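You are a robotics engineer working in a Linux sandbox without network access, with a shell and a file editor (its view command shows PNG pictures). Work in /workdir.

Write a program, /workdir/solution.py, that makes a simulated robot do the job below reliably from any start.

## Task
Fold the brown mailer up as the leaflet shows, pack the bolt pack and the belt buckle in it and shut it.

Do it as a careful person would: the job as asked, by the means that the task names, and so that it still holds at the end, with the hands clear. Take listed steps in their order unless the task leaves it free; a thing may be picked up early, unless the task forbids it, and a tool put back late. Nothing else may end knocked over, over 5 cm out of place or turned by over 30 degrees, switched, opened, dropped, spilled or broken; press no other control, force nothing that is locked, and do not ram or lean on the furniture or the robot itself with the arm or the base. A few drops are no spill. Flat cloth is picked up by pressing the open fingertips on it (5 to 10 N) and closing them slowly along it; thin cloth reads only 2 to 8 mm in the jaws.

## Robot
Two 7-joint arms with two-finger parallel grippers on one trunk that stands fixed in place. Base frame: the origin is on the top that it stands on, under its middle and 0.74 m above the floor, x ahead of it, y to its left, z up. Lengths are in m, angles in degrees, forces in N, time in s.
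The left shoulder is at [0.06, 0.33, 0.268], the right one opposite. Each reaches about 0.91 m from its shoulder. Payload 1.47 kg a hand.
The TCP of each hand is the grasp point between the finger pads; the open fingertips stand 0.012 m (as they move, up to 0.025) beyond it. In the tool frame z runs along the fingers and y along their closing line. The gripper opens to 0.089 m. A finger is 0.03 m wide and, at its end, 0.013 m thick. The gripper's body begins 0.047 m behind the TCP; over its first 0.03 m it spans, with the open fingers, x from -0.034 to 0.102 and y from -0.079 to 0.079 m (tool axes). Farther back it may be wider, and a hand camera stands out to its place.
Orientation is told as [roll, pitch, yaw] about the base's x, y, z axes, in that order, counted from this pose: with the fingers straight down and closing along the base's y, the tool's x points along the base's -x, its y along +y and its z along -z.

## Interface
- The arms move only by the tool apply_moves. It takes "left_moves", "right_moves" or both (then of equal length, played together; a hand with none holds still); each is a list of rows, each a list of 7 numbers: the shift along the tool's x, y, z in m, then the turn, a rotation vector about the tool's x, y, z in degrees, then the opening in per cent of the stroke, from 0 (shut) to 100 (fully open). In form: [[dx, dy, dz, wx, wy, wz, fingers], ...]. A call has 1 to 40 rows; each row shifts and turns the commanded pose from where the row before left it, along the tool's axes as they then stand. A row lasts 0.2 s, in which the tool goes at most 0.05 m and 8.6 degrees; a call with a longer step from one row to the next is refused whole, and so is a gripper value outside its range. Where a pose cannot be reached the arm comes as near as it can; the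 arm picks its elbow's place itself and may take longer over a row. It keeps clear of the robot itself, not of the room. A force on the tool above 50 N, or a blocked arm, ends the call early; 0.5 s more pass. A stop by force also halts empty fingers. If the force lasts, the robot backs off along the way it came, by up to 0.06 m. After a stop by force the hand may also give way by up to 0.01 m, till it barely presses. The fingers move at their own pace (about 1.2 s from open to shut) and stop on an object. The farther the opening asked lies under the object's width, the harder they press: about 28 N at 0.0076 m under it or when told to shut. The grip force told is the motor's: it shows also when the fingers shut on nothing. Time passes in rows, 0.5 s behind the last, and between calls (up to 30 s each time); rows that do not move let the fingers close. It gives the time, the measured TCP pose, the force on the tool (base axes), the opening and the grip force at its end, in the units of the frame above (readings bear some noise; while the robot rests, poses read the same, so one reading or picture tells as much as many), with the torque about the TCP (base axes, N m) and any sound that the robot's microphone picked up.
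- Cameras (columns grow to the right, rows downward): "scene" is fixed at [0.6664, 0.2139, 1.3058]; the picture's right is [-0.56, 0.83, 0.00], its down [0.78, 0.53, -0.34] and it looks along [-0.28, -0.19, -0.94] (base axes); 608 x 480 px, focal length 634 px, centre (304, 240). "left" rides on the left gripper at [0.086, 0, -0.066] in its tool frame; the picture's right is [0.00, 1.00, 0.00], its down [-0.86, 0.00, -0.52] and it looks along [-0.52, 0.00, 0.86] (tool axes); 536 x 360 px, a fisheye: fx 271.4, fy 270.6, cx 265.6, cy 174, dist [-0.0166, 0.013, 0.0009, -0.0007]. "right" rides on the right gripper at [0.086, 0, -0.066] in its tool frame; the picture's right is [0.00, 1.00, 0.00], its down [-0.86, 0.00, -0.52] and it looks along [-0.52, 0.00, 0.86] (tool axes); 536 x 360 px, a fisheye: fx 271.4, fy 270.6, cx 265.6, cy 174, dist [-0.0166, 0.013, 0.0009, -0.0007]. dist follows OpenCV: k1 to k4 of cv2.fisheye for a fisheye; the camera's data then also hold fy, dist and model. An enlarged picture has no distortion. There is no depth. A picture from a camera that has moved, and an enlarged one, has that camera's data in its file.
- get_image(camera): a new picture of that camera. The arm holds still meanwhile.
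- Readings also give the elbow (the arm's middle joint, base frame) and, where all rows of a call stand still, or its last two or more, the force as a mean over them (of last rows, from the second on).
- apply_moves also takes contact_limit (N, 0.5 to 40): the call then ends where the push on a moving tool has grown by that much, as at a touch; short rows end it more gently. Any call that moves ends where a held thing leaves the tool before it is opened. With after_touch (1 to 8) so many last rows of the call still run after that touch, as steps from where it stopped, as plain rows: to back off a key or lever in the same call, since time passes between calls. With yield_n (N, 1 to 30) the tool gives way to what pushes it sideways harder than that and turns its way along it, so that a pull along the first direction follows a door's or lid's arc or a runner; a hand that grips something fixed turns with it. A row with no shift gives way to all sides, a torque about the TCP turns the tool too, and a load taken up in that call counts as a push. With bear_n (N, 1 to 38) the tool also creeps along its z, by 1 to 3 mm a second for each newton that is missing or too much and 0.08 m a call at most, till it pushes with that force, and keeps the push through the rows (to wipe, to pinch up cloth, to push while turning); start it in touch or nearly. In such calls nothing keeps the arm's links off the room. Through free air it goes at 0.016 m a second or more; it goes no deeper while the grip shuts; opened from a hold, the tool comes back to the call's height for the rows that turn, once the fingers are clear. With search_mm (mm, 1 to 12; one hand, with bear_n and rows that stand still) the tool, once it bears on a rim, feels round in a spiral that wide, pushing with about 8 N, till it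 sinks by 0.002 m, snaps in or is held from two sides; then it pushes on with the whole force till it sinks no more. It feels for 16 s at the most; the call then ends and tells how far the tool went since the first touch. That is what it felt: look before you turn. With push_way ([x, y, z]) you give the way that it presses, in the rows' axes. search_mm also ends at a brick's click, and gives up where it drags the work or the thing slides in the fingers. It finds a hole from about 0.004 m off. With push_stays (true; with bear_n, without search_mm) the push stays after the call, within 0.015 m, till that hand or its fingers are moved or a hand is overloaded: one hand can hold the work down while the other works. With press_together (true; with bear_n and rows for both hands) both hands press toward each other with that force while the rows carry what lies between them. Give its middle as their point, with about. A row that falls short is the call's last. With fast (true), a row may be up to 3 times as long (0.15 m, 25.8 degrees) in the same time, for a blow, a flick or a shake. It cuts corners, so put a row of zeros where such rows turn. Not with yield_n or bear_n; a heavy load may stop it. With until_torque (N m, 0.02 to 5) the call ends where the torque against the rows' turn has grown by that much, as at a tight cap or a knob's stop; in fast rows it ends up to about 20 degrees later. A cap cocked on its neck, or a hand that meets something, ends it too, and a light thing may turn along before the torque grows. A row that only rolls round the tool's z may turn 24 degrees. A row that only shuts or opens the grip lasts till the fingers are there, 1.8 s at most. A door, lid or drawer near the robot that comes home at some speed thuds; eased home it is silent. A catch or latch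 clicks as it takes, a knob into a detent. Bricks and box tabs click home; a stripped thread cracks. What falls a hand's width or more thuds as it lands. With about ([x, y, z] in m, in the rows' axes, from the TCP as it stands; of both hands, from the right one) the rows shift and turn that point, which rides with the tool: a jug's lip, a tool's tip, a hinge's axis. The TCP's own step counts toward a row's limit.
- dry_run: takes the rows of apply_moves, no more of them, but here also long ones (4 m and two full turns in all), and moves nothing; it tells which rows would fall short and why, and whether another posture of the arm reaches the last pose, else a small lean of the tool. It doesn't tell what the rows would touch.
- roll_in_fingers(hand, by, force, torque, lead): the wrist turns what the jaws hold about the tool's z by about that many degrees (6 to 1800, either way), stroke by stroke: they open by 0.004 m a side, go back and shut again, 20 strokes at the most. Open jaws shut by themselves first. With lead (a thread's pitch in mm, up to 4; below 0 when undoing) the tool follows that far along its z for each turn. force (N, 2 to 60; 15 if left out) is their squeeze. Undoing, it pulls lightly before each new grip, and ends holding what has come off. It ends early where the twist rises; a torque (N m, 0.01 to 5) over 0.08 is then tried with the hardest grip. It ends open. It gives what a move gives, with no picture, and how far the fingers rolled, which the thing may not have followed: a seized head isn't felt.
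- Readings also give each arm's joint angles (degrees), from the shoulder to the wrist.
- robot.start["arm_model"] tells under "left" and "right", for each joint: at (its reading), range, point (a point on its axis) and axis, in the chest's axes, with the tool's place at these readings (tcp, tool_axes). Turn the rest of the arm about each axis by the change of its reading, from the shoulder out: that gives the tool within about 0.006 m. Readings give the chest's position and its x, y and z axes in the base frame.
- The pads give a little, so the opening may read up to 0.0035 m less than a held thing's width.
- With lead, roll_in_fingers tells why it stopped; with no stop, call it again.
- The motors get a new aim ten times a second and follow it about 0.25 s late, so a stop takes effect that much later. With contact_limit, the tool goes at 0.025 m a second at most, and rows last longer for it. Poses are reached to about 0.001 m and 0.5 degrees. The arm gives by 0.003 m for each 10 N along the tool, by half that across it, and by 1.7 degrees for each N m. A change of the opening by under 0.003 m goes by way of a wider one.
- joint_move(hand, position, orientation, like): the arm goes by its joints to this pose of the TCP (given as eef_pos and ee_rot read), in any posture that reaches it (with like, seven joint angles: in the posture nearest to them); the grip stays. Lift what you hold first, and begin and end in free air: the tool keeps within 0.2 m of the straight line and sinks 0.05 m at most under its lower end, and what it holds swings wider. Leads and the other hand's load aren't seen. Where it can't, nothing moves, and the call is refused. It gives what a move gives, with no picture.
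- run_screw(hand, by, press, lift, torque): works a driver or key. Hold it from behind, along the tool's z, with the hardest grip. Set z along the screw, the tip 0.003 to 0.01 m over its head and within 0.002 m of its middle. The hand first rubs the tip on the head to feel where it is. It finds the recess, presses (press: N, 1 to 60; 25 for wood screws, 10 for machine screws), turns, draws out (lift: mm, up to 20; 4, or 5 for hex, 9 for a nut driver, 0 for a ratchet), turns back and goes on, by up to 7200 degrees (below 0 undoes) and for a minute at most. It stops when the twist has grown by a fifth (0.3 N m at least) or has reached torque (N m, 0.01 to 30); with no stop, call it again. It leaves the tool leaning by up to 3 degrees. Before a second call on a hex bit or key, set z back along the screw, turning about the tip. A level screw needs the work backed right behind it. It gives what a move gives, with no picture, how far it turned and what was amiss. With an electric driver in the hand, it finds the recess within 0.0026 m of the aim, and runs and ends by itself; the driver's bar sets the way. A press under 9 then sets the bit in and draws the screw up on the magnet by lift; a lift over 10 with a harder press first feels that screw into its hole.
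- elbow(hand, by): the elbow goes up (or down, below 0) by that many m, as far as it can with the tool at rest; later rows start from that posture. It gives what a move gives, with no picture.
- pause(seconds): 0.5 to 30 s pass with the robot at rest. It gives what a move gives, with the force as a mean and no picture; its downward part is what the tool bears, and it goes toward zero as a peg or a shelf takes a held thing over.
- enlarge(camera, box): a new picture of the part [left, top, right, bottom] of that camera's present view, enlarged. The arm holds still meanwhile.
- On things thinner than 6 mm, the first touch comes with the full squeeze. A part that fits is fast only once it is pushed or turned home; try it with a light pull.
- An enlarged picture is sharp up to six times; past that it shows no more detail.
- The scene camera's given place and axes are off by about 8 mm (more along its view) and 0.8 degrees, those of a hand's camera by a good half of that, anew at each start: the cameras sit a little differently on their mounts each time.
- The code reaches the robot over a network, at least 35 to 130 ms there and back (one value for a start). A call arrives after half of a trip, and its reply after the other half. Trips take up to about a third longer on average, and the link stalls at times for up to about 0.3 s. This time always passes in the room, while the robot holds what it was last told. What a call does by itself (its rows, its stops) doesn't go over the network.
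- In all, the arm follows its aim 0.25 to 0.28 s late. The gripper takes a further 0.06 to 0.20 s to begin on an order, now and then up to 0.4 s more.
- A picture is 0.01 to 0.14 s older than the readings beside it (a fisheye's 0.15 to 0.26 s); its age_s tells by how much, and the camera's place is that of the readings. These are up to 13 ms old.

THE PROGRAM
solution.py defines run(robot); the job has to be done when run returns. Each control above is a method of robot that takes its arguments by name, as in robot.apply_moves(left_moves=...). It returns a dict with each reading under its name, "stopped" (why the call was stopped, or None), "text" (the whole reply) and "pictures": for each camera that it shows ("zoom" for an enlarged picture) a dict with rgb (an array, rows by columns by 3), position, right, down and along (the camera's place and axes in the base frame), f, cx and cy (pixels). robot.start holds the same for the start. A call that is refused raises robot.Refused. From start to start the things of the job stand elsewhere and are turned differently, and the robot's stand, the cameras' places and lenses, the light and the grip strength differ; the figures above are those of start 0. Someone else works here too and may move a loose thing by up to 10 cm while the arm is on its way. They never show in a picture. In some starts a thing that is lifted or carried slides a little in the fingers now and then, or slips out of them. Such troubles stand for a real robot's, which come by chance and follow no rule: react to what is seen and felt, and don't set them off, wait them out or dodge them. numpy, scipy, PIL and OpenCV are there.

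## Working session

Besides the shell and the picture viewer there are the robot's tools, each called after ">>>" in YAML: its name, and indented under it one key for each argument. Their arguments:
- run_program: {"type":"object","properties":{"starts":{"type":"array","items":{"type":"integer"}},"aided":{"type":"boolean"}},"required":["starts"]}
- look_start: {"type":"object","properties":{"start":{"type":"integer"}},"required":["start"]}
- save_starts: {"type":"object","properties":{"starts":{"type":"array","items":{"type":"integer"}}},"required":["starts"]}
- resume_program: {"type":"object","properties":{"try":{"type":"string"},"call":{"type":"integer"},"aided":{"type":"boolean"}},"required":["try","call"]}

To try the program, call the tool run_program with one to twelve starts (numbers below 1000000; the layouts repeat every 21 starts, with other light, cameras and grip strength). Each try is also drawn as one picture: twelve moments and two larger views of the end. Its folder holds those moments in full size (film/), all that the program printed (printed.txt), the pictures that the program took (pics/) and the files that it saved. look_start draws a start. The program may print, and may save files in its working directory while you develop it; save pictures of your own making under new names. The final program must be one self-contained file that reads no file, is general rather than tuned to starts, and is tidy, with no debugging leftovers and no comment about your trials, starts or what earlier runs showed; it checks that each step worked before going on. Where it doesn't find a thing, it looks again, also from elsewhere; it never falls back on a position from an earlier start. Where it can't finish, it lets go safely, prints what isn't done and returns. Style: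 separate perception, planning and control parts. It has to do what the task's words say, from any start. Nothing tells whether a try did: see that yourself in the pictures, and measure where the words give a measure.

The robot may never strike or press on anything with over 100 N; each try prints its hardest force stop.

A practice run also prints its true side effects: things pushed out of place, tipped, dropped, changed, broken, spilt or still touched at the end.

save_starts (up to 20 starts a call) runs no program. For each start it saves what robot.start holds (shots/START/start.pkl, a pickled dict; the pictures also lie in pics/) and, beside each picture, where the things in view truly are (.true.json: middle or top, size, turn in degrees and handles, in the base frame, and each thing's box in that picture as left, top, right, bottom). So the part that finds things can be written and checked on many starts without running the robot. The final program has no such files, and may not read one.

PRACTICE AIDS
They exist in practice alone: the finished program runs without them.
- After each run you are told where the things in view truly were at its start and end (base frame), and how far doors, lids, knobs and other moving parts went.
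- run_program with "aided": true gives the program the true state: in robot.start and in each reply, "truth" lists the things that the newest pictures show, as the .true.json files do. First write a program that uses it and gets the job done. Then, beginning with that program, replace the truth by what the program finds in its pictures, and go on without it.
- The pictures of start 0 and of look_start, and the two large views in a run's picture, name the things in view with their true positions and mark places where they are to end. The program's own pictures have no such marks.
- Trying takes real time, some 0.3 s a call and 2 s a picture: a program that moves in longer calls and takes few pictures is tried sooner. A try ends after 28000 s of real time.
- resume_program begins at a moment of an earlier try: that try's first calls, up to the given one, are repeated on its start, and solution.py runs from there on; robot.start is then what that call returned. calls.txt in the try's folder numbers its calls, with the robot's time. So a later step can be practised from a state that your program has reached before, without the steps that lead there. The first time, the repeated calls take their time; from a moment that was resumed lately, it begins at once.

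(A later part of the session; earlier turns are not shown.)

View /workdir/pics/m0.png

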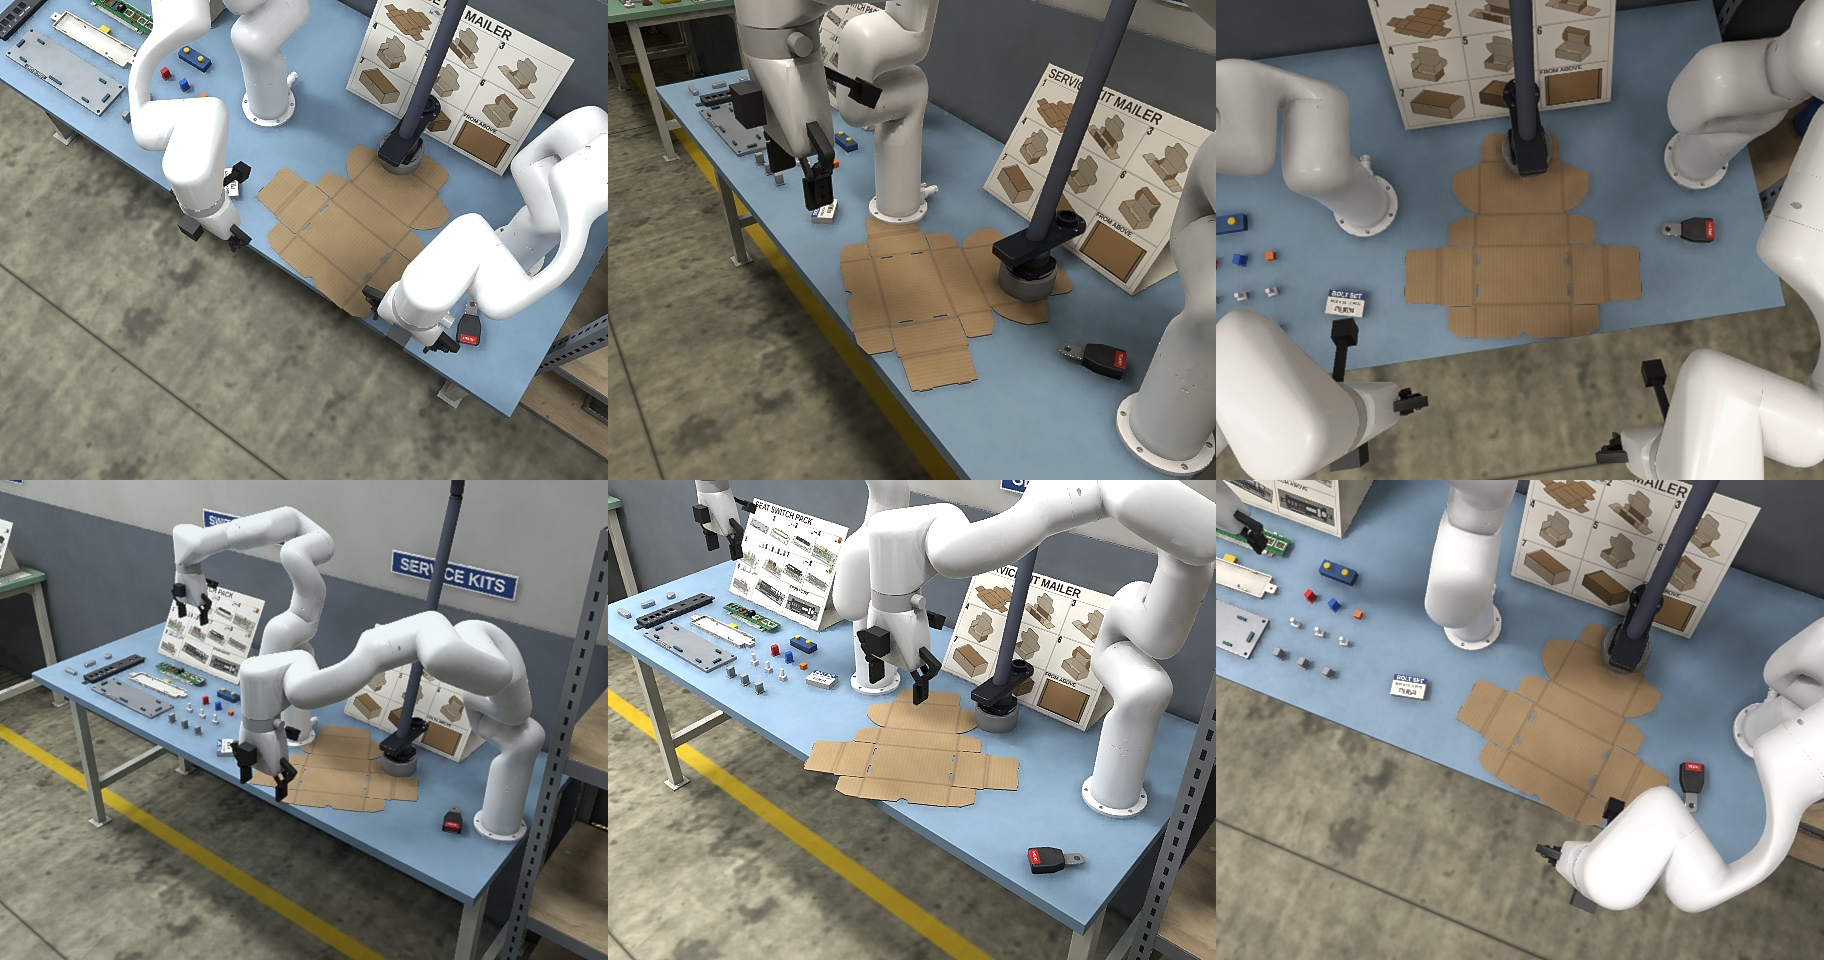

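View /workdir/pics/m6.png

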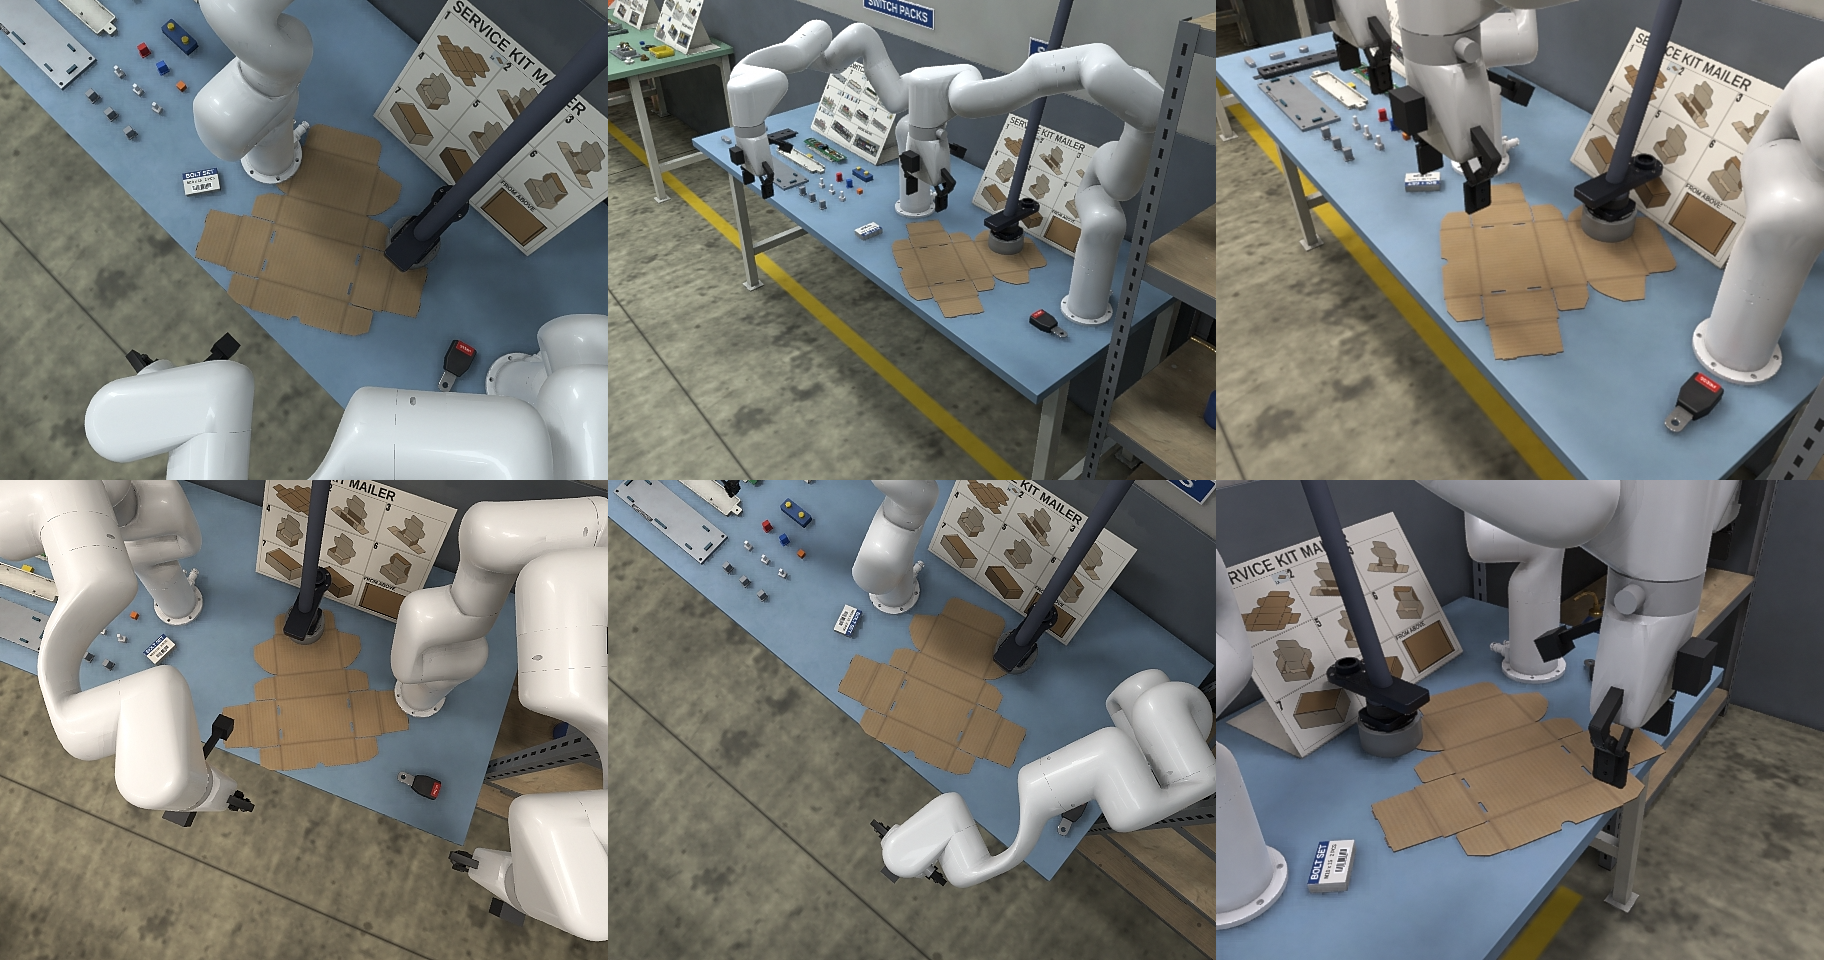

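View /workdir/pics/m12.png

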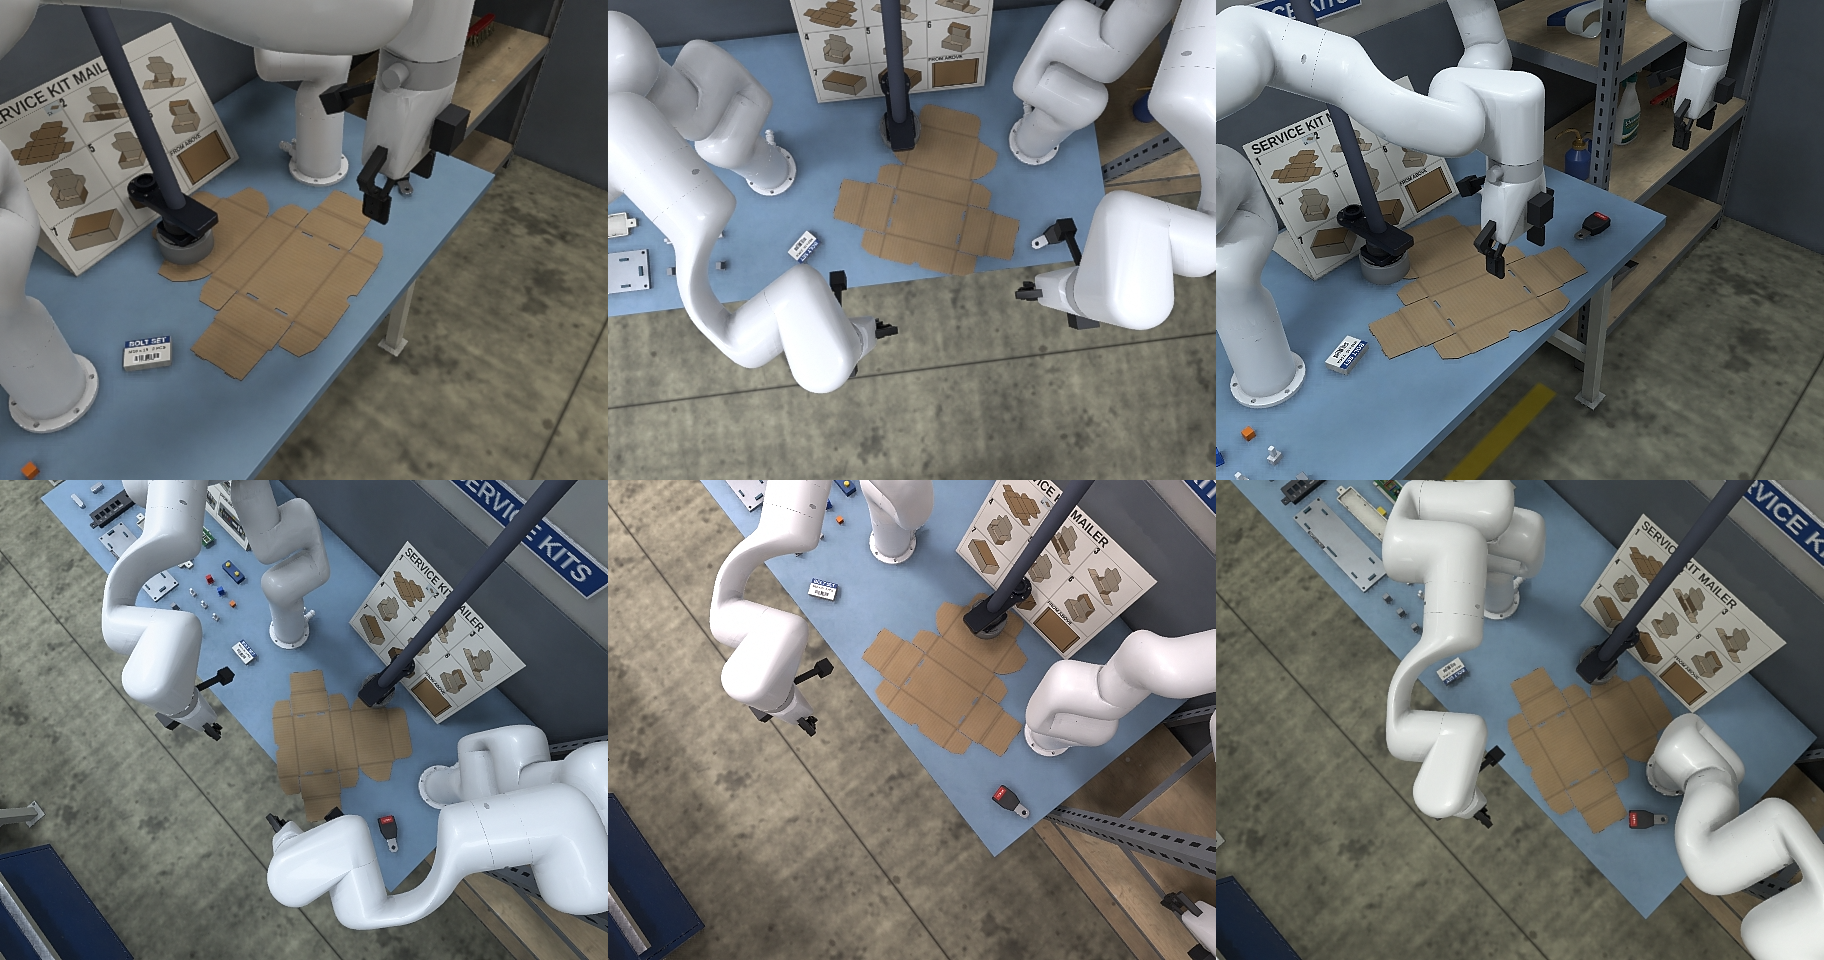

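```bash
cd /workdir; python3 -c "
import pickle,json,numpy as np
for i in range(20):
    s=pickle.load(open(f'shots/{i}/start.pkl','rb'))
    p=s['pictures']['scene']
    print(i,p['position'],p['along'],p['f'],p['rgb'].shape,s['left_eef_pos'],s['left_ee_rot'],s['right_eef_pos'],s['right_ee_rot'],s['chest position'])
t=json.load(open('shots/2/pics/000_scene.true.json'))
for th in t['things']: print(th)
t=json.load(open('shots/4/pics/000_scene.true.json'))
for th in t['things']: 
    if 'lid' in th['name']: print(th)
"
```

```text
0 [0.6664 0.2139 1.3058] [-0.2845 -0.194  -0.9388] 633.7 (480, 608, 3) [0.4061, 0.2224, 0.2796] [0.0, 0.0, 0.0] [0.4351, -0.1579, 0.2342] [0.0, 0.0, 0.0] [0.0, -0.0002, 0.268]
1 [0.5854 0.4829 0.6595] [-0.4583 -0.6516 -0.6045] 540.1 (480, 608, 3) [0.3904, -0.0324, 0.3356] [0.0, 0.0, 0.0] [0.0683, -0.7302, 0.3417] [0.0, 0.0, 0.0] [-0.0, 0.0001, 0.268]
2 [ 0.3842 -0.0684  1.0448] [-0.1978  0.0272 -0.9799] 551.1 (480, 608, 3) [0.5244, 0.0931, 0.2608] [0.0, 0.0, 0.0] [0.4239, -0.2693, 0.3098] [0.0, 0.0, 0.0] [-0.0001, -0.0, 0.268]
3 [1.346  0.7414 1.0473] [-0.6711 -0.5359 -0.5122] 659.4 (480, 608, 3) [0.5504, -0.0076, 0.2498] [0.0, 0.0, 0.0] [0.0682, -0.7304, 0.2863] [0.0, 0.0, 0.0] [-0.0, -0.0001, 0.268]
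4 [1.0516 0.6702 0.9031] [-0.6073 -0.5416 -0.5813] 659.4 (480, 608, 3) [0.3877, 0.0539, 0.315] [-0.1, -0.1, 0.0] [0.1845, -0.7107, 0.294] [0.0, 0.0, 0.0] [-0.0001, 0.0, 0.268]
5 [ 0.4794 -0.0618  1.0843] [-0.2245 -0.0894 -0.9704] 532.4 (480, 608, 3) [0.46, 0.0495, 0.2115] [0.0, 0.0, 0.0] [0.1577, -0.7184, 0.2579] [0.0, 0.0, 0.0] [0.0001, 0.0, 0.2679]
6 [ 0.2965 -0.014   1.1014] [-0.1427 -0.1387 -0.98  ] 555.8 (480, 608, 3) [0.4558, -0.0807, 0.287] [0.0, 0.0, 0.0] [0.0683, -0.7305, 0.2389] [0.0, 0.0, 0.0] [0.0002, 0.0001, 0.268]
7 [1.2178 1.0445 1.0589] [-0.5426 -0.6435 -0.5399] 659.4 (480, 608, 3) [0.3816, 0.0872, 0.3401] [0.0, 0.0, 0.0] [0.5599, -0.3614, 0.2435] [0.0, 0.0, -0.1] [-0.0001, -0.0001, 0.268]
8 [0.668  0.57   0.6731] [-0.4699 -0.6073 -0.6406] 576.3 (480, 608, 3) [0.3803, 0.094, 0.3093] [0.0, 0.0, 0.0] [0.3533, -0.169, 0.3402] [0.0, 0.0, 0.0] [-0.0001, -0.0001, 0.2681]
9 [0.4525 0.1853 1.0575] [-0.2048 -0.0831 -0.9753] 439.4 (480, 608, 3) [0.4166, 0.4868, 0.2989] [0.0, 0.0, 0.0] [0.4623, 0.0202, 0.3376] [0.0, 0.0, 0.0] [-0.0, -0.0, 0.2681]
10 [0.5237 0.1209 1.4734] [-0.17   -0.1405 -0.9754] 633.1 (480, 608, 3) [0.5236, 0.105, 0.2372] [0.0, 0.0, 0.0] [0.1829, -0.7112, 0.2587] [0.0, 0.0, 0.0] [-0.0, -0.0001, 0.2681]
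11 [ 0.6306 -0.5304  0.5815] [-0.4679  0.6746 -0.571 ] 595.0 (480, 608, 3) [0.3821, 0.2613, 0.3006] [0.1, 0.0, 0.0] [0.4533, -0.093, 0.2347] [0.0, 0.0, 0.0] [-0.0001, -0.0002, 0.268]
12 [ 0.5942 -0.4012  0.7663] [-0.4142  0.5351 -0.7363] 546.5 (480, 608, 3) [0.2567, 0.8073, 0.3314] [0.0, 0.0, 0.0] [0.3905, 0.0314, 0.3335] [0.0, 0.0, 0.0] [-0.0001, -0.0, 0.268]
13 [ 0.3456 -0.0212  1.0599] [-0.0791  0.0105 -0.9968] 435.0 (480, 608, 3) [0.4052, 0.2239, 0.3262] [0.0, 0.0, 0.0] [0.4421, -0.1369, 0.2758] [0.0, 0.0, 0.0] [-0.0, -0.0001, 0.2679]
14 [ 0.855  -0.6324  0.9115] [-0.4858  0.6096 -0.6264] 659.4 (480, 608, 3) [0.4386, 0.4335, 0.2923] [0.0, 0.0, 0.0] [0.3892, -0.0443, 0.2784] [0.0, 0.0, 0.0] [-0.0002, -0.0001, 0.268]
15 [0.3492 0.0718 1.0614] [-0.122  -0.1332 -0.9836] 353.2 (480, 608, 3) [0.4403, 0.1427, 0.2924] [0.0, 0.0, 0.0] [0.4159, -0.2031, 0.2978] [0.0, -0.1, -0.1] [0.0001, 0.0001, 0.268]
16 [0.3958 0.2025 1.1831] [-0.0738 -0.0936 -0.9929] 453.9 (480, 608, 3) [0.1741, 0.714, 0.3205] [0.0, 0.0, 0.0] [0.5028, -0.0581, 0.2652] [0.0, 0.0, 0.0] [-0.0, -0.0, 0.2682]
17 [0.3911 0.104  1.1971] [-0.11   -0.1166 -0.9871] 453.9 (480, 608, 3) [0.295, 0.7896, 0.3468] [0.0, 0.0, 0.0] [0.4625, 0.0196, 0.2881] [0.0, 0.0, 0.0] [0.0001, 0.0, 0.2679]
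18 [0.7282 0.9952 0.7928] [-0.3716 -0.7549 -0.5405] 659.4 (480, 608, 3) [0.3692, 0.1308, 0.3025] [0.0, 0.0, 0.0] [0.546, -0.3478, 0.267] [0.0, -0.1, -0.1] [-0.0002, 0.0001, 0.268]
19 [ 0.7336 -0.5247  0.6637] [-0.491   0.6247 -0.6072] 560.8 (480, 608, 3) [0.3538, 0.2986, 0.3353] [0.0, 0.0, 0.0] [0.39, -0.0355, 0.2945] [0.0, 0.0, 0.0] [-0.0002, -0.0001, 0.268]
{'name': 'brown mailer', 'centre': [0.24, -0.045, 0.002], 'size': [0.186, 0.113, 0.003], 'yaw': 83.0, 'tilt': 0, 'foot_top_z': [0.0, 0.003], 'box': [258, 244, 356, 306]}
{'name': 'bolt pack', 'centre': [0.247, -0.382, 0.009], 'size': [0.07, 0.045, 0.017], 'yaw': 75.0, 'tilt': 0, 'foot_top_z': [0.0, 0.017], 'box': [109, 289, 152, 318]}
{'name': 'brown mailer inside', 'top': [0.236, -0.045, 0.003], 'size': [0.142, 0.086], 'yaw': 83.0}
{'name': 'belt buckle', 'centre': [0.2, 0.281, 0.011], 'size': [0.098, 0.046, 0.022], 'yaw': 80.0, 'tilt': 0, 'foot_top_z': [0.0, 0.022], 'box': [445, 217, 499, 243]}
{'name': 'brown mailer right front ear', 'centre': [0.34, 0.058, 0.002], 'handles': [[0.339, 0.078, 0.002]], 'moves': 'turns', 'axis': [0.99, -0.13, 0.0], 'pivot': [0.339, 0.033, 0.002], 'now': -0.0, 'shut_open': [90.0, 0.0], 'box': [355, 305, 383, 336]}
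{'name': 'brown mailer left front ear', 'centre': [0.311, -0.17, 0.002], 'handles': [[0.305, -0.189, 0.002]], 'moves': 'turns', 'axis': [-0.99, 0.13, 0.0], 'pivot': [0.316, -0.145, 0.002], 'now': -0.0, 'shut_open': [90.0, 0.0], 'box': [232, 307, 260, 338]}
{'name': 'brown mailer front wall', 'centre': [0.327, -0.056, 0.002], 'moves': 'turns', 'axis': [-0.13, -0.99, 0.0], 'pivot': [0.296, -0.052, 0.002], 'now': 0.0, 'shut_open': [90.0, 0.0], 'box': [259, 303, 356, 339]}
{'name': 'brown mailer right wall top', 'centre': [0.26, 0.114, 0.002], 'moves': 'turns', 'axis': [0.99, -0.13, 0.0], 'pivot': [0.259, 0.11, 0.002], 'now': 0.0, 'shut_open': [90.0, 0.0], 'box': [387, 246, 393, 301]}
{'name': 'brown mailer right inner wall', 'centre': [0.264, 0.148, 0.002], 'handles': [[0.267, 0.171, 0.002]], 'moves': 'turns', 'axis': [0.99, -0.13, 0.0], 'pivot': [0.26, 0.117, 0.002], 'now': 0.0, 'shut_open': [90.0, 0.0], 'box': [390, 246, 426, 301]}
{'name': 'brown mailer left inner wall', 'centre': [0.215, -0.238, 0.002], 'handles': [[0.212, -0.261, 0.002]], 'moves': 'turns', 'axis': [-0.99, 0.13, 0.0], 'pivot': [0.219, -0.207, 0.002], 'now': 0.0, 'shut_open': [90.0, 0.0], 'box': [188, 248, 222, 304]}
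{'name': 'brown mailer right outer wall', 'centre': [0.255, 0.079, 0.002], 'moves': 'turns', 'axis': [0.99, -0.13, 0.0], 'pivot': [0.251, 0.048, 0.002], 'now': -0.0, 'shut_open': [90.0, 0.0], 'box': [354, 243, 390, 304]}
{'name': 'brown mailer left wall top', 'centre': [0.219, -0.204, 0.002], 'moves': 'turns', 'axis': [-0.99, 0.13, 0.0], 'pivot': [0.22, -0.2, 0.002], 'now': 0.0, 'shut_open': [90.0, 0.0], 'box': [221, 248, 225, 304]}
{'name': 'brown mailer left outer wall', 'centre': [0.224, -0.169, 0.002], 'moves': 'turns', 'axis': [-0.99, 0.13, 0.0], 'pivot': [0.228, -0.138, 0.002], 'now': -0.0, 'shut_open': [90.0, 0.0], 'box': [224, 246, 258, 306]}
{'name': 'memory key', 'centre': [0.28, -0.519, 0.014], 'size': [0.016, 0.022, 0.028], 'yaw': 82.0, 'tilt': 0, 'foot_top_z': [0.0, 0.028]}
{'name': 'brown mailer left back ear', 'centre': [0.139, -0.148, 0.002], 'handles': [[0.14, -0.168, 0.002]], 'moves': 'turns', 'axis': [-0.99, 0.13, 0.0], 'pivot': [0.14, -0.123, 0.002], 'now': 0.0, 'shut_open': [90.0, 0.0], 'box': [233, 216, 260, 245]}
{'name': 'brown mailer right back ear', 'centre': [0.168, 0.08, 0.002], 'handles': [[0.175, 0.099, 0.002]], 'moves': 'turns', 'axis': [0.99, -0.13, 0.0], 'pivot': [0.163, 0.055, 0.002], 'now': 0.0, 'shut_open': [90.0, 0.0], 'box': [352, 214, 379, 243]}
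{'name': 'switch slider', 'centre': [0.205, -0.635, 0.017], 'size': [0.018, 0.014, 0.033], 'yaw': 90.0, 'tilt': 0, 'foot_top_z': [0.0, 0.033], 'box': [143, 173, 151, 187]}
{'name': 'switch slider', 'centre': [0.205, -0.577, 0.017], 'size': [0.018, 0.014, 0.033], 'yaw': 96.0, 'tilt': 0, 'foot_top_z': [0.0, 0.033], 'box': [156, 181, 165, 194]}
```

```bash
cd /workdir; cat > solution.py <<'EOF'
import numpy as np
from PIL import Image
def proj(p,X):
    d=np.array(X)-p['position']
    z=d@p['along']
    return np.array([p['cx']+p['f']*(d@p['right'])/z,p['cy']+p['f']*(d@p['down'])/z])
def run(robot):
    p=robot.start['pictures']['scene']
    print(robot.start.keys())
    for t in robot.start.get('truth',[]):
        if 'lid' in t['name']: print(t)
    x=round(float(p['position'][0]),3)
    boxes={0.585:[[370,60,500,190],[470,90,600,220],[370,130,500,260],[460,170,590,300],[220,210,480,400]],
           0.631:[[0,40,130,170],[110,30,240,160],[30,130,160,260],[140,110,270,240],[150,190,460,390]],
           0.668:[[350,25,480,155],[450,60,580,190],[350,100,480,230],[430,140,560,270],[220,170,470,370]]}[x]
    for b in boxes:
        r=robot.enlarge(camera='scene',box=b)
        print(r['pictures']['zoom']['rgb'].shape, {k:v for k,v in r['pictures']['zoom'].items() if k!='rgb'})
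    print(r['text'])
EOF
```

```text
(no output)
```

>>> run_program:
  starts: [1,11,8]
  aided: true

```text
start 1: the program ran to its end; ended at 0 s after 5 calls; force stops 0; side effects: none; picture: runs/002_start1/film.png
truly, at the start (base frame, m): brown mailer middle [0.176, -0.11, 0.002], turned 68.0 degrees; bolt pack middle [0.2, -0.4, 0.009], turned -128.0 degrees; brown mailer inside top [0.172, -0.108, 0.003], turned 68.0 degrees; belt buckle middle [0.044, 0.187, 0.011], turned 123.0 degrees; push rivet middle [0.01, -0.677, 0.017], turned -90.0 degrees; heater key middle [0.085, -0.685, 0.014], turned 78.0 degrees; push rivet middle [0.01, -0.633, 0.017], turned -90.0 degrees; switch slider middle [0.155, -0.685, 0.017], turned 90.0 degrees; fan key middle [0.085, -0.627, 0.014], turned 74.0 degrees; rivet block middle [0.01, -0.655, 0.009], turned 90.0 degrees; brown mailer right front ear middle [0.299, -0.035, 0.002], turned to -0.0 degrees (shut 90.0, open 0.0); switch slider middle [0.155, -0.627, 0.017], turned 96.0 degrees; memory key middle [0.23, -0.685, 0.014], turned 90.0 degrees; relay middle [0.085, -0.57, 0.008], turned 90.0 degrees; circuit board middle [0.0, -0.9, 0.021], turned 90.0 degrees; brown mailer right wall top middle [0.235, 0.039, 0.002], turned to 0.0 degrees (shut 90.0, open 0.0)
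truly, at the end (base frame, m): brown mailer middle [0.176, -0.11, 0.002], turned 68.0 degrees; bolt pack middle [0.2, -0.4, 0.009], turned -128.0 degrees; brown mailer inside top [0.172, -0.108, 0.003], turned 68.0 degrees; belt buckle middle [0.044, 0.187, 0.011], turned 123.0 degrees; push rivet middle [0.01, -0.677, 0.017], turned -90.0 degrees; heater key middle [0.085, -0.685, 0.014], turned 78.0 degrees; push rivet middle [0.01, -0.633, 0.017], turned -90.0 degrees; switch slider middle [0.155, -0.685, 0.017], turned 90.0 degrees; fan key middle [0.085, -0.627, 0.014], turned 74.0 degrees; brown mailer right front ear middle [0.299, -0.035, 0.002], turned to -0.0 degrees (shut 90.0, open 0.0); rivet block middle [0.01, -0.655, 0.009], turned 90.0 degrees; switch slider middle [0.155, -0.627, 0.017], turned 96.0 degrees; memory key middle [0.23, -0.685, 0.014], turned 90.0 degrees; relay middle [0.085, -0.57, 0.008], turned 90.0 degrees; circuit board middle [0.0, -0.9, 0.021], turned 90.0 degrees; brown mailer right wall top middle [0.235, 0.039, 0.002], turned to 0.0 degrees (shut 90.0, open 0.0)
truly, parts that move: brown mailer right front ear turns from 90 (shut) to 0 (open) degrees: -0 at the start, -0 to -0 on the way, -0 at the end; brown mailer right wall top turns from 90 (shut) to 0 (open) degrees: 0 at the start, 0 to 0 on the way, 0 at the end
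dict_keys(['stopped', 'text', 't', 'left_eef_pos', 'left_ee_rot', 'left_ft_force', 'left_wrist_torque', 'left_gripper_width', 'left_grasp_force', 'left_joint angles', 'left_elbow', 'right_eef_pos', 'right_ee_rot', 'right_ft_force', 'right_wrist_torque', 'right_gripper_width', 'right_grasp_force', 'right_joint angles', 'right_elbow', 'chest position', 'chest axes', 'truth', 'pictures', 'arm_model'])
{'name': 'switch slider', 'centre': [0.155, -0.685, 0.017], 'size': [0.018, 0.014, 0.033], 'yaw': 90.0, 'tilt': 0, 'foot_top_z': [0.0, 0.033]}
{'name': 'switch slider', 'centre': [0.155, -0.627, 0.017], 'size': [0.018, 0.014, 0.033], 'yaw': 96.0, 'tilt': 0, 'foot_top_z': [0.0, 0.033]}
(480, 608, 3) {'position': array([0.5854, 0.4829, 0.6595]), 'right': array([-0.818 ,  0.5753,  0.    ]), 'down': array([ 0.3477,  0.4944, -0.7966]), 'along': array([-0.4583, -0.6516, -0.6045]), 'f': 1994.3, 'cx': -179.7, 'cy': 664.6, 'age_s': 0.103}
(480, 608, 3) {'position': array([0.5854, 0.4829, 0.6595]), 'right': array([-0.818 ,  0.5753,  0.    ]), 'down': array([ 0.3477,  0.4944, -0.7966]), 'along': array([-0.4583, -0.6516, -0.6045]), 'f': 1994.3, 'cx': -514.5, 'cy': 553.8, 'age_s': 0.116}
(480, 608, 3) {'position': array([0.5854, 0.4829, 0.6595]), 'right': array([-0.818 ,  0.5753,  0.    ]), 'down': array([ 0.3477,  0.4944, -0.7966]), 'along': array([-0.4583, -0.6516, -0.6045]), 'f': 1994.3, 'cx': -179.7, 'cy': 406.2, 'age_s': 0.096}
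(480, 608, 3) {'position': array([0.5854, 0.4829, 0.6595]), 'right': array([-0.818 ,  0.5753,  0.    ]), 'down': array([ 0.3477,  0.4944, -0.7966]), 'along': array([-0.4583, -0.6516, -0.6045]), 'f': 1994.3, 'cx': -512.0, 'cy': 258.5, 'age_s': 0.099}
(480, 608, 3) {'position': array([0.5854, 0.4829, 0.6595]), 'right': array([-0.818 ,  0.5753,  0.    ]), 'down': array([ 0.3477,  0.4944, -0.7966]), 'along': array([-0.4583, -0.6516, -0.6045]), 'f': 1263.1, 'cx': 196.4, 'cy': 88.0, 'age_s': 0.102}
2.34 times; it has an f, cx and cy of its own

start 11: the program ran to its end; ended at 0 s after 5 calls; force stops 0; side effects: none; picture: runs/002_start11/film.png
truly, at the start (base frame, m): brown mailer middle [0.238, 0.043, 0.002], turned 63.0 degrees; bolt pack middle [0.139, -0.243, 0.009], turned 129.0 degrees; brown mailer inside top [0.234, 0.045, 0.003], turned 63.0 degrees; belt buckle middle [0.179, 0.375, 0.011], turned -35.0 degrees; brown mailer front wall middle [0.316, 0.003, 0.002], turned to 0.0 degrees (shut 90.0, open 0.0); brown mailer left front ear middle [0.262, -0.099, 0.002], turned to -0.0 degrees (shut 90.0, open 0.0); brown mailer right inner wall middle [0.326, 0.216, 0.002], turned to 0.0 degrees (shut 90.0, open 0.0); brown mailer right wall top middle [0.311, 0.185, 0.002], turned to 0.0 degrees (shut 90.0, open 0.0); brown mailer right front ear middle [0.367, 0.106, 0.002], turned to -0.0 degrees (shut 90.0, open 0.0); brown mailer right outer wall middle [0.295, 0.154, 0.002], turned to -0.0 degrees (shut 90.0, open 0.0); brown mailer right back ear middle [0.213, 0.185, 0.002], turned to 0.0 degrees (shut 90.0, open 0.0); brown mailer left outer wall middle [0.181, -0.068, 0.002], turned to -0.0 degrees (shut 90.0, open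 0.0); brown mailer left wall top middle [0.165, -0.099, 0.002], turned to 0.0 degrees (shut 90.0, open 0.0); brown mailer left inner wall middle [0.149, -0.13, 0.002], turned to 0.0 degrees (shut 90.0, open 0.0); brown mailer right lid wing middle [0.13, 0.217, 0.002], turned to 0.0 degrees (shut 90.0, open 0.0); brown mailer back wall middle [0.159, 0.083, 0.002], turned to -0.0 degrees (shut 90.0, open 0.0)
truly, at the end (base frame, m): brown mailer middle [0.238, 0.043, 0.002], turned 63.0 degrees; bolt pack middle [0.139, -0.243, 0.009], turned 129.0 degrees; brown mailer inside top [0.234, 0.045, 0.003], turned 63.0 degrees; belt buckle middle [0.179, 0.375, 0.011], turned -35.0 degrees; brown mailer front wall middle [0.316, 0.003, 0.002], turned to 0.0 degrees (shut 90.0, open 0.0); brown mailer left front ear middle [0.262, -0.099, 0.002], turned to -0.0 degrees (shut 90.0, open 0.0); brown mailer right inner wall middle [0.326, 0.216, 0.002], turned to 0.0 degrees (shut 90.0, open 0.0); brown mailer right wall top middle [0.311, 0.185, 0.002], turned to 0.0 degrees (shut 90.0, open 0.0); brown mailer right front ear middle [0.367, 0.106, 0.002], turned to -0.0 degrees (shut 90.0, open 0.0); brown mailer right outer wall middle [0.295, 0.154, 0.002], turned to -0.0 degrees (shut 90.0, open 0.0); brown mailer right back ear middle [0.213, 0.185, 0.002], turned to 0.0 degrees (shut 90.0, open 0.0); brown mailer left outer wall middle [0.181, -0.068, 0.002], turned to -0.0 degrees (shut 90.0, open 0.0); brown mailer left wall top middle [0.165, -0.099, 0.002], turned to 0.0 degrees (shut 90.0, open 0.0); brown mailer left inner wall middle [0.149, -0.13, 0.002], turned to 0.0 degrees (shut 90.0, open 0.0); brown mailer right lid wing middle [0.13, 0.217, 0.002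], turned to 0.0 degrees (shut 90.0, open 0.0); brown mailer back wall middle [0.159, 0.083, 0.002], turned to -0.0 degrees (shut 90.0, open 0.0)
truly, parts that move: brown mailer front wall turns from 90 (shut) to 0 (open) degrees: 0 at the start, 0 to 0 on the way, 0 at the end; brown mailer left front ear turns from 90 (shut) to 0 (open) degrees: -0 at the start, -0 to -0 on the way, -0 at the end; brown mailer right inner wall turns from 90 (shut) to 0 (open) degrees: 0 at the start, 0 to 0 on the way, 0 at the end; brown mailer right wall top turns from 90 (shut) to 0 (open) degrees: 0 at the start, 0 to 0 on the way, 0 at the end; brown mailer right front ear turns from 90 (shut) to 0 (open) degrees: -0 at the start, -0 to -0 on the way, -0 at the end; brown mailer right outer wall turns from 90 (shut) to 0 (open) degrees: -0 at the start, -0 to -0 on the way, -0 at the end; brown mailer right back ear turns from 90 (shut) to 0 (open) degrees: 0 at the start, 0 to 0 on the way, 0 at the end; brown mailer left outer wall turns from 90 (shut) to 0 (open) degrees: -0 at the start, -0 to -0 on the way, -0 at the end
dict_keys(['stopped', 'text', 't', 'left_eef_pos', 'left_ee_rot', 'left_ft_force', 'left_wrist_torque', 'left_gripper_width', 'left_grasp_force', 'left_joint angles', 'left_elbow', 'right_eef_pos', 'right_ee_rot', 'right_ft_force', 'right_wrist_torque', 'right_gripper_width', 'right_grasp_force', 'right_joint angles', 'right_elbow', 'chest position', 'chest axes', 'truth', 'pictures', 'arm_model'])
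{'name': 'brown mailer right lid wing', 'centre': [0.13, 0.217, 0.002], 'handles': [[0.131, 0.242, 0.002]], 'moves': 'turns', 'axis': [0.89, -0.46, 0.0], 'pivot': [0.121, 0.195, 0.002], 'now': 0.0, 'shut_open': [90.0, 0.0]}
(480, 608, 3) {'position': array([ 0.6306, -0.5304,  0.5815]), 'right': array([0.8217, 0.5699, 0.    ]), 'down': array([ 0.3254, -0.4692, -0.821 ]), 'along': array([-0.4679,  0.6746, -0.571 ]), 'f': 2197.0, 'cx': 1122.5, 'cy': 738.5, 'age_s': 0.058}
(480, 608, 3) {'position': array([ 0.6306, -0.5304,  0.5815]), 'right': array([0.8217, 0.5699, 0.    ]), 'down': array([ 0.3254, -0.4692, -0.821 ]), 'along': array([-0.4679,  0.6746, -0.571 ]), 'f': 2197.0, 'cx': 780.3, 'cy': 775.4, 'age_s': 0.072}
(480, 608, 3) {'position': array([ 0.6306, -0.5304,  0.5815]), 'right': array([0.8217, 0.5699, 0.    ]), 'down': array([ 0.3254, -0.4692, -0.821 ]), 'along': array([-0.4679,  0.6746, -0.571 ]), 'f': 2197.0, 'cx': 1075.7, 'cy': 406.2, 'age_s': 0.065}
(480, 608, 3) {'position': array([ 0.6306, -0.5304,  0.5815]), 'right': array([0.8217, 0.5699, 0.    ]), 'down': array([ 0.3254, -0.4692, -0.821 ]), 'along': array([-0.4679,  0.6746, -0.571 ]), 'f': 2197.0, 'cx': 669.5, 'cy': 480.0, 'age_s': 0.059}
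(480, 608, 3) {'position': array([ 0.6306, -0.5304,  0.5815]), 'right': array([0.8217, 0.5699, 0.    ]), 'down': array([ 0.3254, -0.4692, -0.821 ]), 'along': array([-0.4679,  0.6746, -0.571 ]), 'f': 1167.0, 'cx': 302.0, 'cy': 141.9, 'age_s': 0.043}
1.96 times; it has an f, cx and cy of its own

start 8: the program ran to its end; ended at 0 s after 5 calls; force stops 0; side effects: none; picture: runs/002_start8/film.png
truly, at the start (base frame, m): brown mailer middle [0.197, -0.045, 0.002], turned 60.0 degrees; bolt pack middle [0.203, -0.331, 0.009], turned -33.0 degrees; brown mailer inside top [0.194, -0.043, 0.003], turned 60.0 degrees; belt buckle middle [0.197, 0.354, 0.011], turned -173.0 degrees; brown mailer right inner wall middle [0.293, 0.124, 0.002], turned to 0.0 degrees (shut 90.0, open 0.0); brown mailer right front ear middle [0.33, 0.013, 0.002], turned to -0.0 degrees (shut 90.0, open 0.0); brown mailer right wall top middle [0.276, 0.094, 0.002], turned to 0.0 degrees (shut 90.0, open 0.0); brown mailer right outer wall middle [0.259, 0.064, 0.002], turned to -0.0 degrees (shut 90.0, open 0.0); brown mailer front wall middle [0.274, -0.088, 0.002], turned to 0.0 degrees (shut 90.0, open 0.0); brown mailer left front ear middle [0.216, -0.187, 0.002], turned to -0.0 degrees (shut 90.0, open 0.0); brown mailer right back ear middle [0.179, 0.098, 0.002], turned to -0.0 degrees (shut 90.0, open 0.0); brown mailer left outer wall middle [0.136, -0.153, 0.002], turned to -0.0 degrees (shut 90.0, open 0.0); brown mailer left wall top middle [0.118, -0.184, 0.002], turned to 0.0 degrees (shut 90.0, open 0.0); brown mailer back wall middle [0.121, -0.001, 0.002], turned to -0.0 degrees (shut 90.0, open 0.0); brown mailer right lid wing middle [0.097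, 0.133, 0.002], turned to 0.0 degrees (shut 90.0, open 0.0); brown mailer left inner wall middle [0.101, -0.213, 0.002], turned to 0.0 degrees (shut 90.0, open 0.0)
truly, at the end (base frame, m): brown mailer middle [0.197, -0.045, 0.002], turned 60.0 degrees; bolt pack middle [0.203, -0.331, 0.009], turned -33.0 degrees; brown mailer inside top [0.194, -0.043, 0.003], turned 60.0 degrees; belt buckle middle [0.197, 0.354, 0.011], turned -173.0 degrees; brown mailer right inner wall middle [0.293, 0.124, 0.002], turned to 0.0 degrees (shut 90.0, open 0.0); brown mailer right front ear middle [0.33, 0.013, 0.002], turned to -0.0 degrees (shut 90.0, open 0.0); brown mailer right wall top middle [0.276, 0.094, 0.002], turned to 0.0 degrees (shut 90.0, open 0.0); brown mailer right outer wall middle [0.259, 0.064, 0.002], turned to -0.0 degrees (shut 90.0, open 0.0); brown mailer front wall middle [0.274, -0.088, 0.002], turned to 0.0 degrees (shut 90.0, open 0.0); brown mailer left front ear middle [0.216, -0.187, 0.002], turned to -0.0 degrees (shut 90.0, open 0.0); brown mailer right back ear middle [0.179, 0.098, 0.002], turned to -0.0 degrees (shut 90.0, open 0.0); brown mailer left outer wall middle [0.136, -0.153, 0.002], turned to -0.0 degrees (shut 90.0, open 0.0); brown mailer left wall top middle [0.118, -0.184, 0.002], turned to 0.0 degrees (shut 90.0, open 0.0); brown mailer back wall middle [0.121, -0.001, 0.002], turned to -0.0 degrees (shut 90.0, open 0.0); brown mailer right lid wing middle [0.097, 0.133, 0.002], turned to 0.0 degrees (shut 90.0, open 0.0); brown mailer left inner wall middle [0.101, -0.213, 0.002], turned to 0.0 degrees (shut 90.0, open 0.0)
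truly, parts that move: brown mailer right inner wall turns from 90 (shut) to 0 (open) degrees: 0 at the start, 0 to 0 on the way, 0 at the end; brown mailer right front ear turns from 90 (shut) to 0 (open) degrees: -0 at the start, -0 to -0 on the way, -0 at the end; brown mailer right wall top turns from 90 (shut) to 0 (open) degrees: 0 at the start, 0 to 0 on the way, 0 at the end; brown mailer right outer wall turns from 90 (shut) to 0 (open) degrees: -0 at the start, -0 to -0 on the way, -0 at the end; brown mailer front wall turns from 90 (shut) to 0 (open) degrees: 0 at the start, 0 to 0 on the way, 0 at the end; brown mailer left front ear turns from 90 (shut) to 0 (open) degrees: -0 at the start, -0 to -0 on the way, -0 at the end; brown mailer right back ear turns from 90 (shut) to 0 (open) degrees: -0 at the start, -0 to -0 on the way, -0 at the end; brown mailer left outer wall turns from 90 (shut) to 0 (open) degrees: -0 at the start, -0 to -0 on the way, -0 at the end
dict_keys(['stopped', 'text', 't', 'left_eef_pos', 'left_ee_rot', 'left_ft_force', 'left_wrist_torque', 'left_gripper_width', 'left_grasp_force', 'left_joint angles', 'left_elbow', 'right_eef_pos', 'right_ee_rot', 'right_ft_force', 'right_wrist_torque', 'right_gripper_width', 'right_grasp_force', 'right_joint angles', 'right_elbow', 'chest position', 'chest axes', 'truth', 'pictures', 'arm_model'])
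{'name': 'brown mailer right lid wing', 'centre': [0.097, 0.133, 0.002], 'handles': [[0.099, 0.159, 0.002]], 'moves': 'turns', 'axis': [0.87, -0.49, 0.0], 'pivot': [0.088, 0.112, 0.002], 'now': 0.0, 'shut_open': [90.0, 0.0]}
(480, 608, 3) {'position': array([0.668 , 0.57  , 0.6731]), 'right': array([-0.7909,  0.6119,  0.    ]), 'down': array([ 0.392 ,  0.5067, -0.7679]), 'along': array([-0.4699, -0.6073, -0.6406]), 'f': 2127.7, 'cx': -105.8, 'cy': 793.8, 'age_s': 0.097}
(480, 608, 3) {'position': array([0.668 , 0.57  , 0.6731]), 'right': array([-0.7909,  0.6119,  0.    ]), 'down': array([ 0.392 ,  0.5067, -0.7679]), 'along': array([-0.4699, -0.6073, -0.6406]), 'f': 2127.7, 'cx': -475.1, 'cy': 664.6, 'age_s': 0.11}
(480, 608, 3) {'position': array([0.668 , 0.57  , 0.6731]), 'right': array([-0.7909,  0.6119,  0.    ]), 'down': array([ 0.392 ,  0.5067, -0.7679]), 'along': array([-0.4699, -0.6073, -0.6406]), 'f': 2127.7, 'cx': -105.8, 'cy': 516.9, 'age_s': 0.124}
(480, 608, 3) {'position': array([0.668 , 0.57  , 0.6731]), 'right': array([-0.7909,  0.6119,  0.    ]), 'down': array([ 0.392 ,  0.5067, -0.7679]), 'along': array([-0.4699, -0.6073, -0.6406]), 'f': 2127.7, 'cx': -401.2, 'cy': 369.2, 'age_s': 0.127}
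(480, 608, 3) {'position': array([0.668 , 0.57  , 0.6731]), 'right': array([-0.7909,  0.6119,  0.    ]), 'down': array([ 0.392 ,  0.5067, -0.7679]), 'along': array([-0.4699, -0.6073, -0.6406]), 'f': 1383.0, 'cx': 205.6, 'cy': 168.0, 'age_s': 0.073}
2.40 times; it has an f, cx and cy of its own
```

```bash
cd /workdir; ls runs/002_start1 runs/002_start1/pics runs/002_start1/film; cat runs/002_start1/calls.txt; python3 -c "
from PIL import Image
import glob
for s in [1,11,8]:
    fs=sorted(glob.glob(f'runs/002_start{s}/pics/*zoom*.png'))
    W=Image.new('RGB',(608*2,960))
    for k,f in enumerate(fs[:4]): W.paste(Image.open(f),(608*(k%2),480*(k//2)))
    W.save(f'pics/leaf{s}.png')
"
```

```text
runs/002_start1:
calls.txt
film
film.png
pics
printed.txt
solution.py

runs/002_start1/film:
00_0s.png
01_0s.png
02_0s.png
03_0s.png
04_0s.png
05_0s.png
06_0s.png
07_0s.png
08_0s.png
09_0s.png
10_0s.png
11_0s.png

runs/002_start1/pics:
000_left.json
000_left.png
000_right.json
000_right.png
000_scene.json
000_scene.png
001_zoom.json
001_zoom.png
002_zoom.json
002_zoom.png
003_zoom.json
003_zoom.png
004_zoom.json
004_zoom.png
005_zoom.json
005_zoom.png
1 0.1 s enlarge
2 0.2 s enlarge
3 0.3 s enlarge
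4 0.3 s enlarge
5 0.4 s enlarge
```

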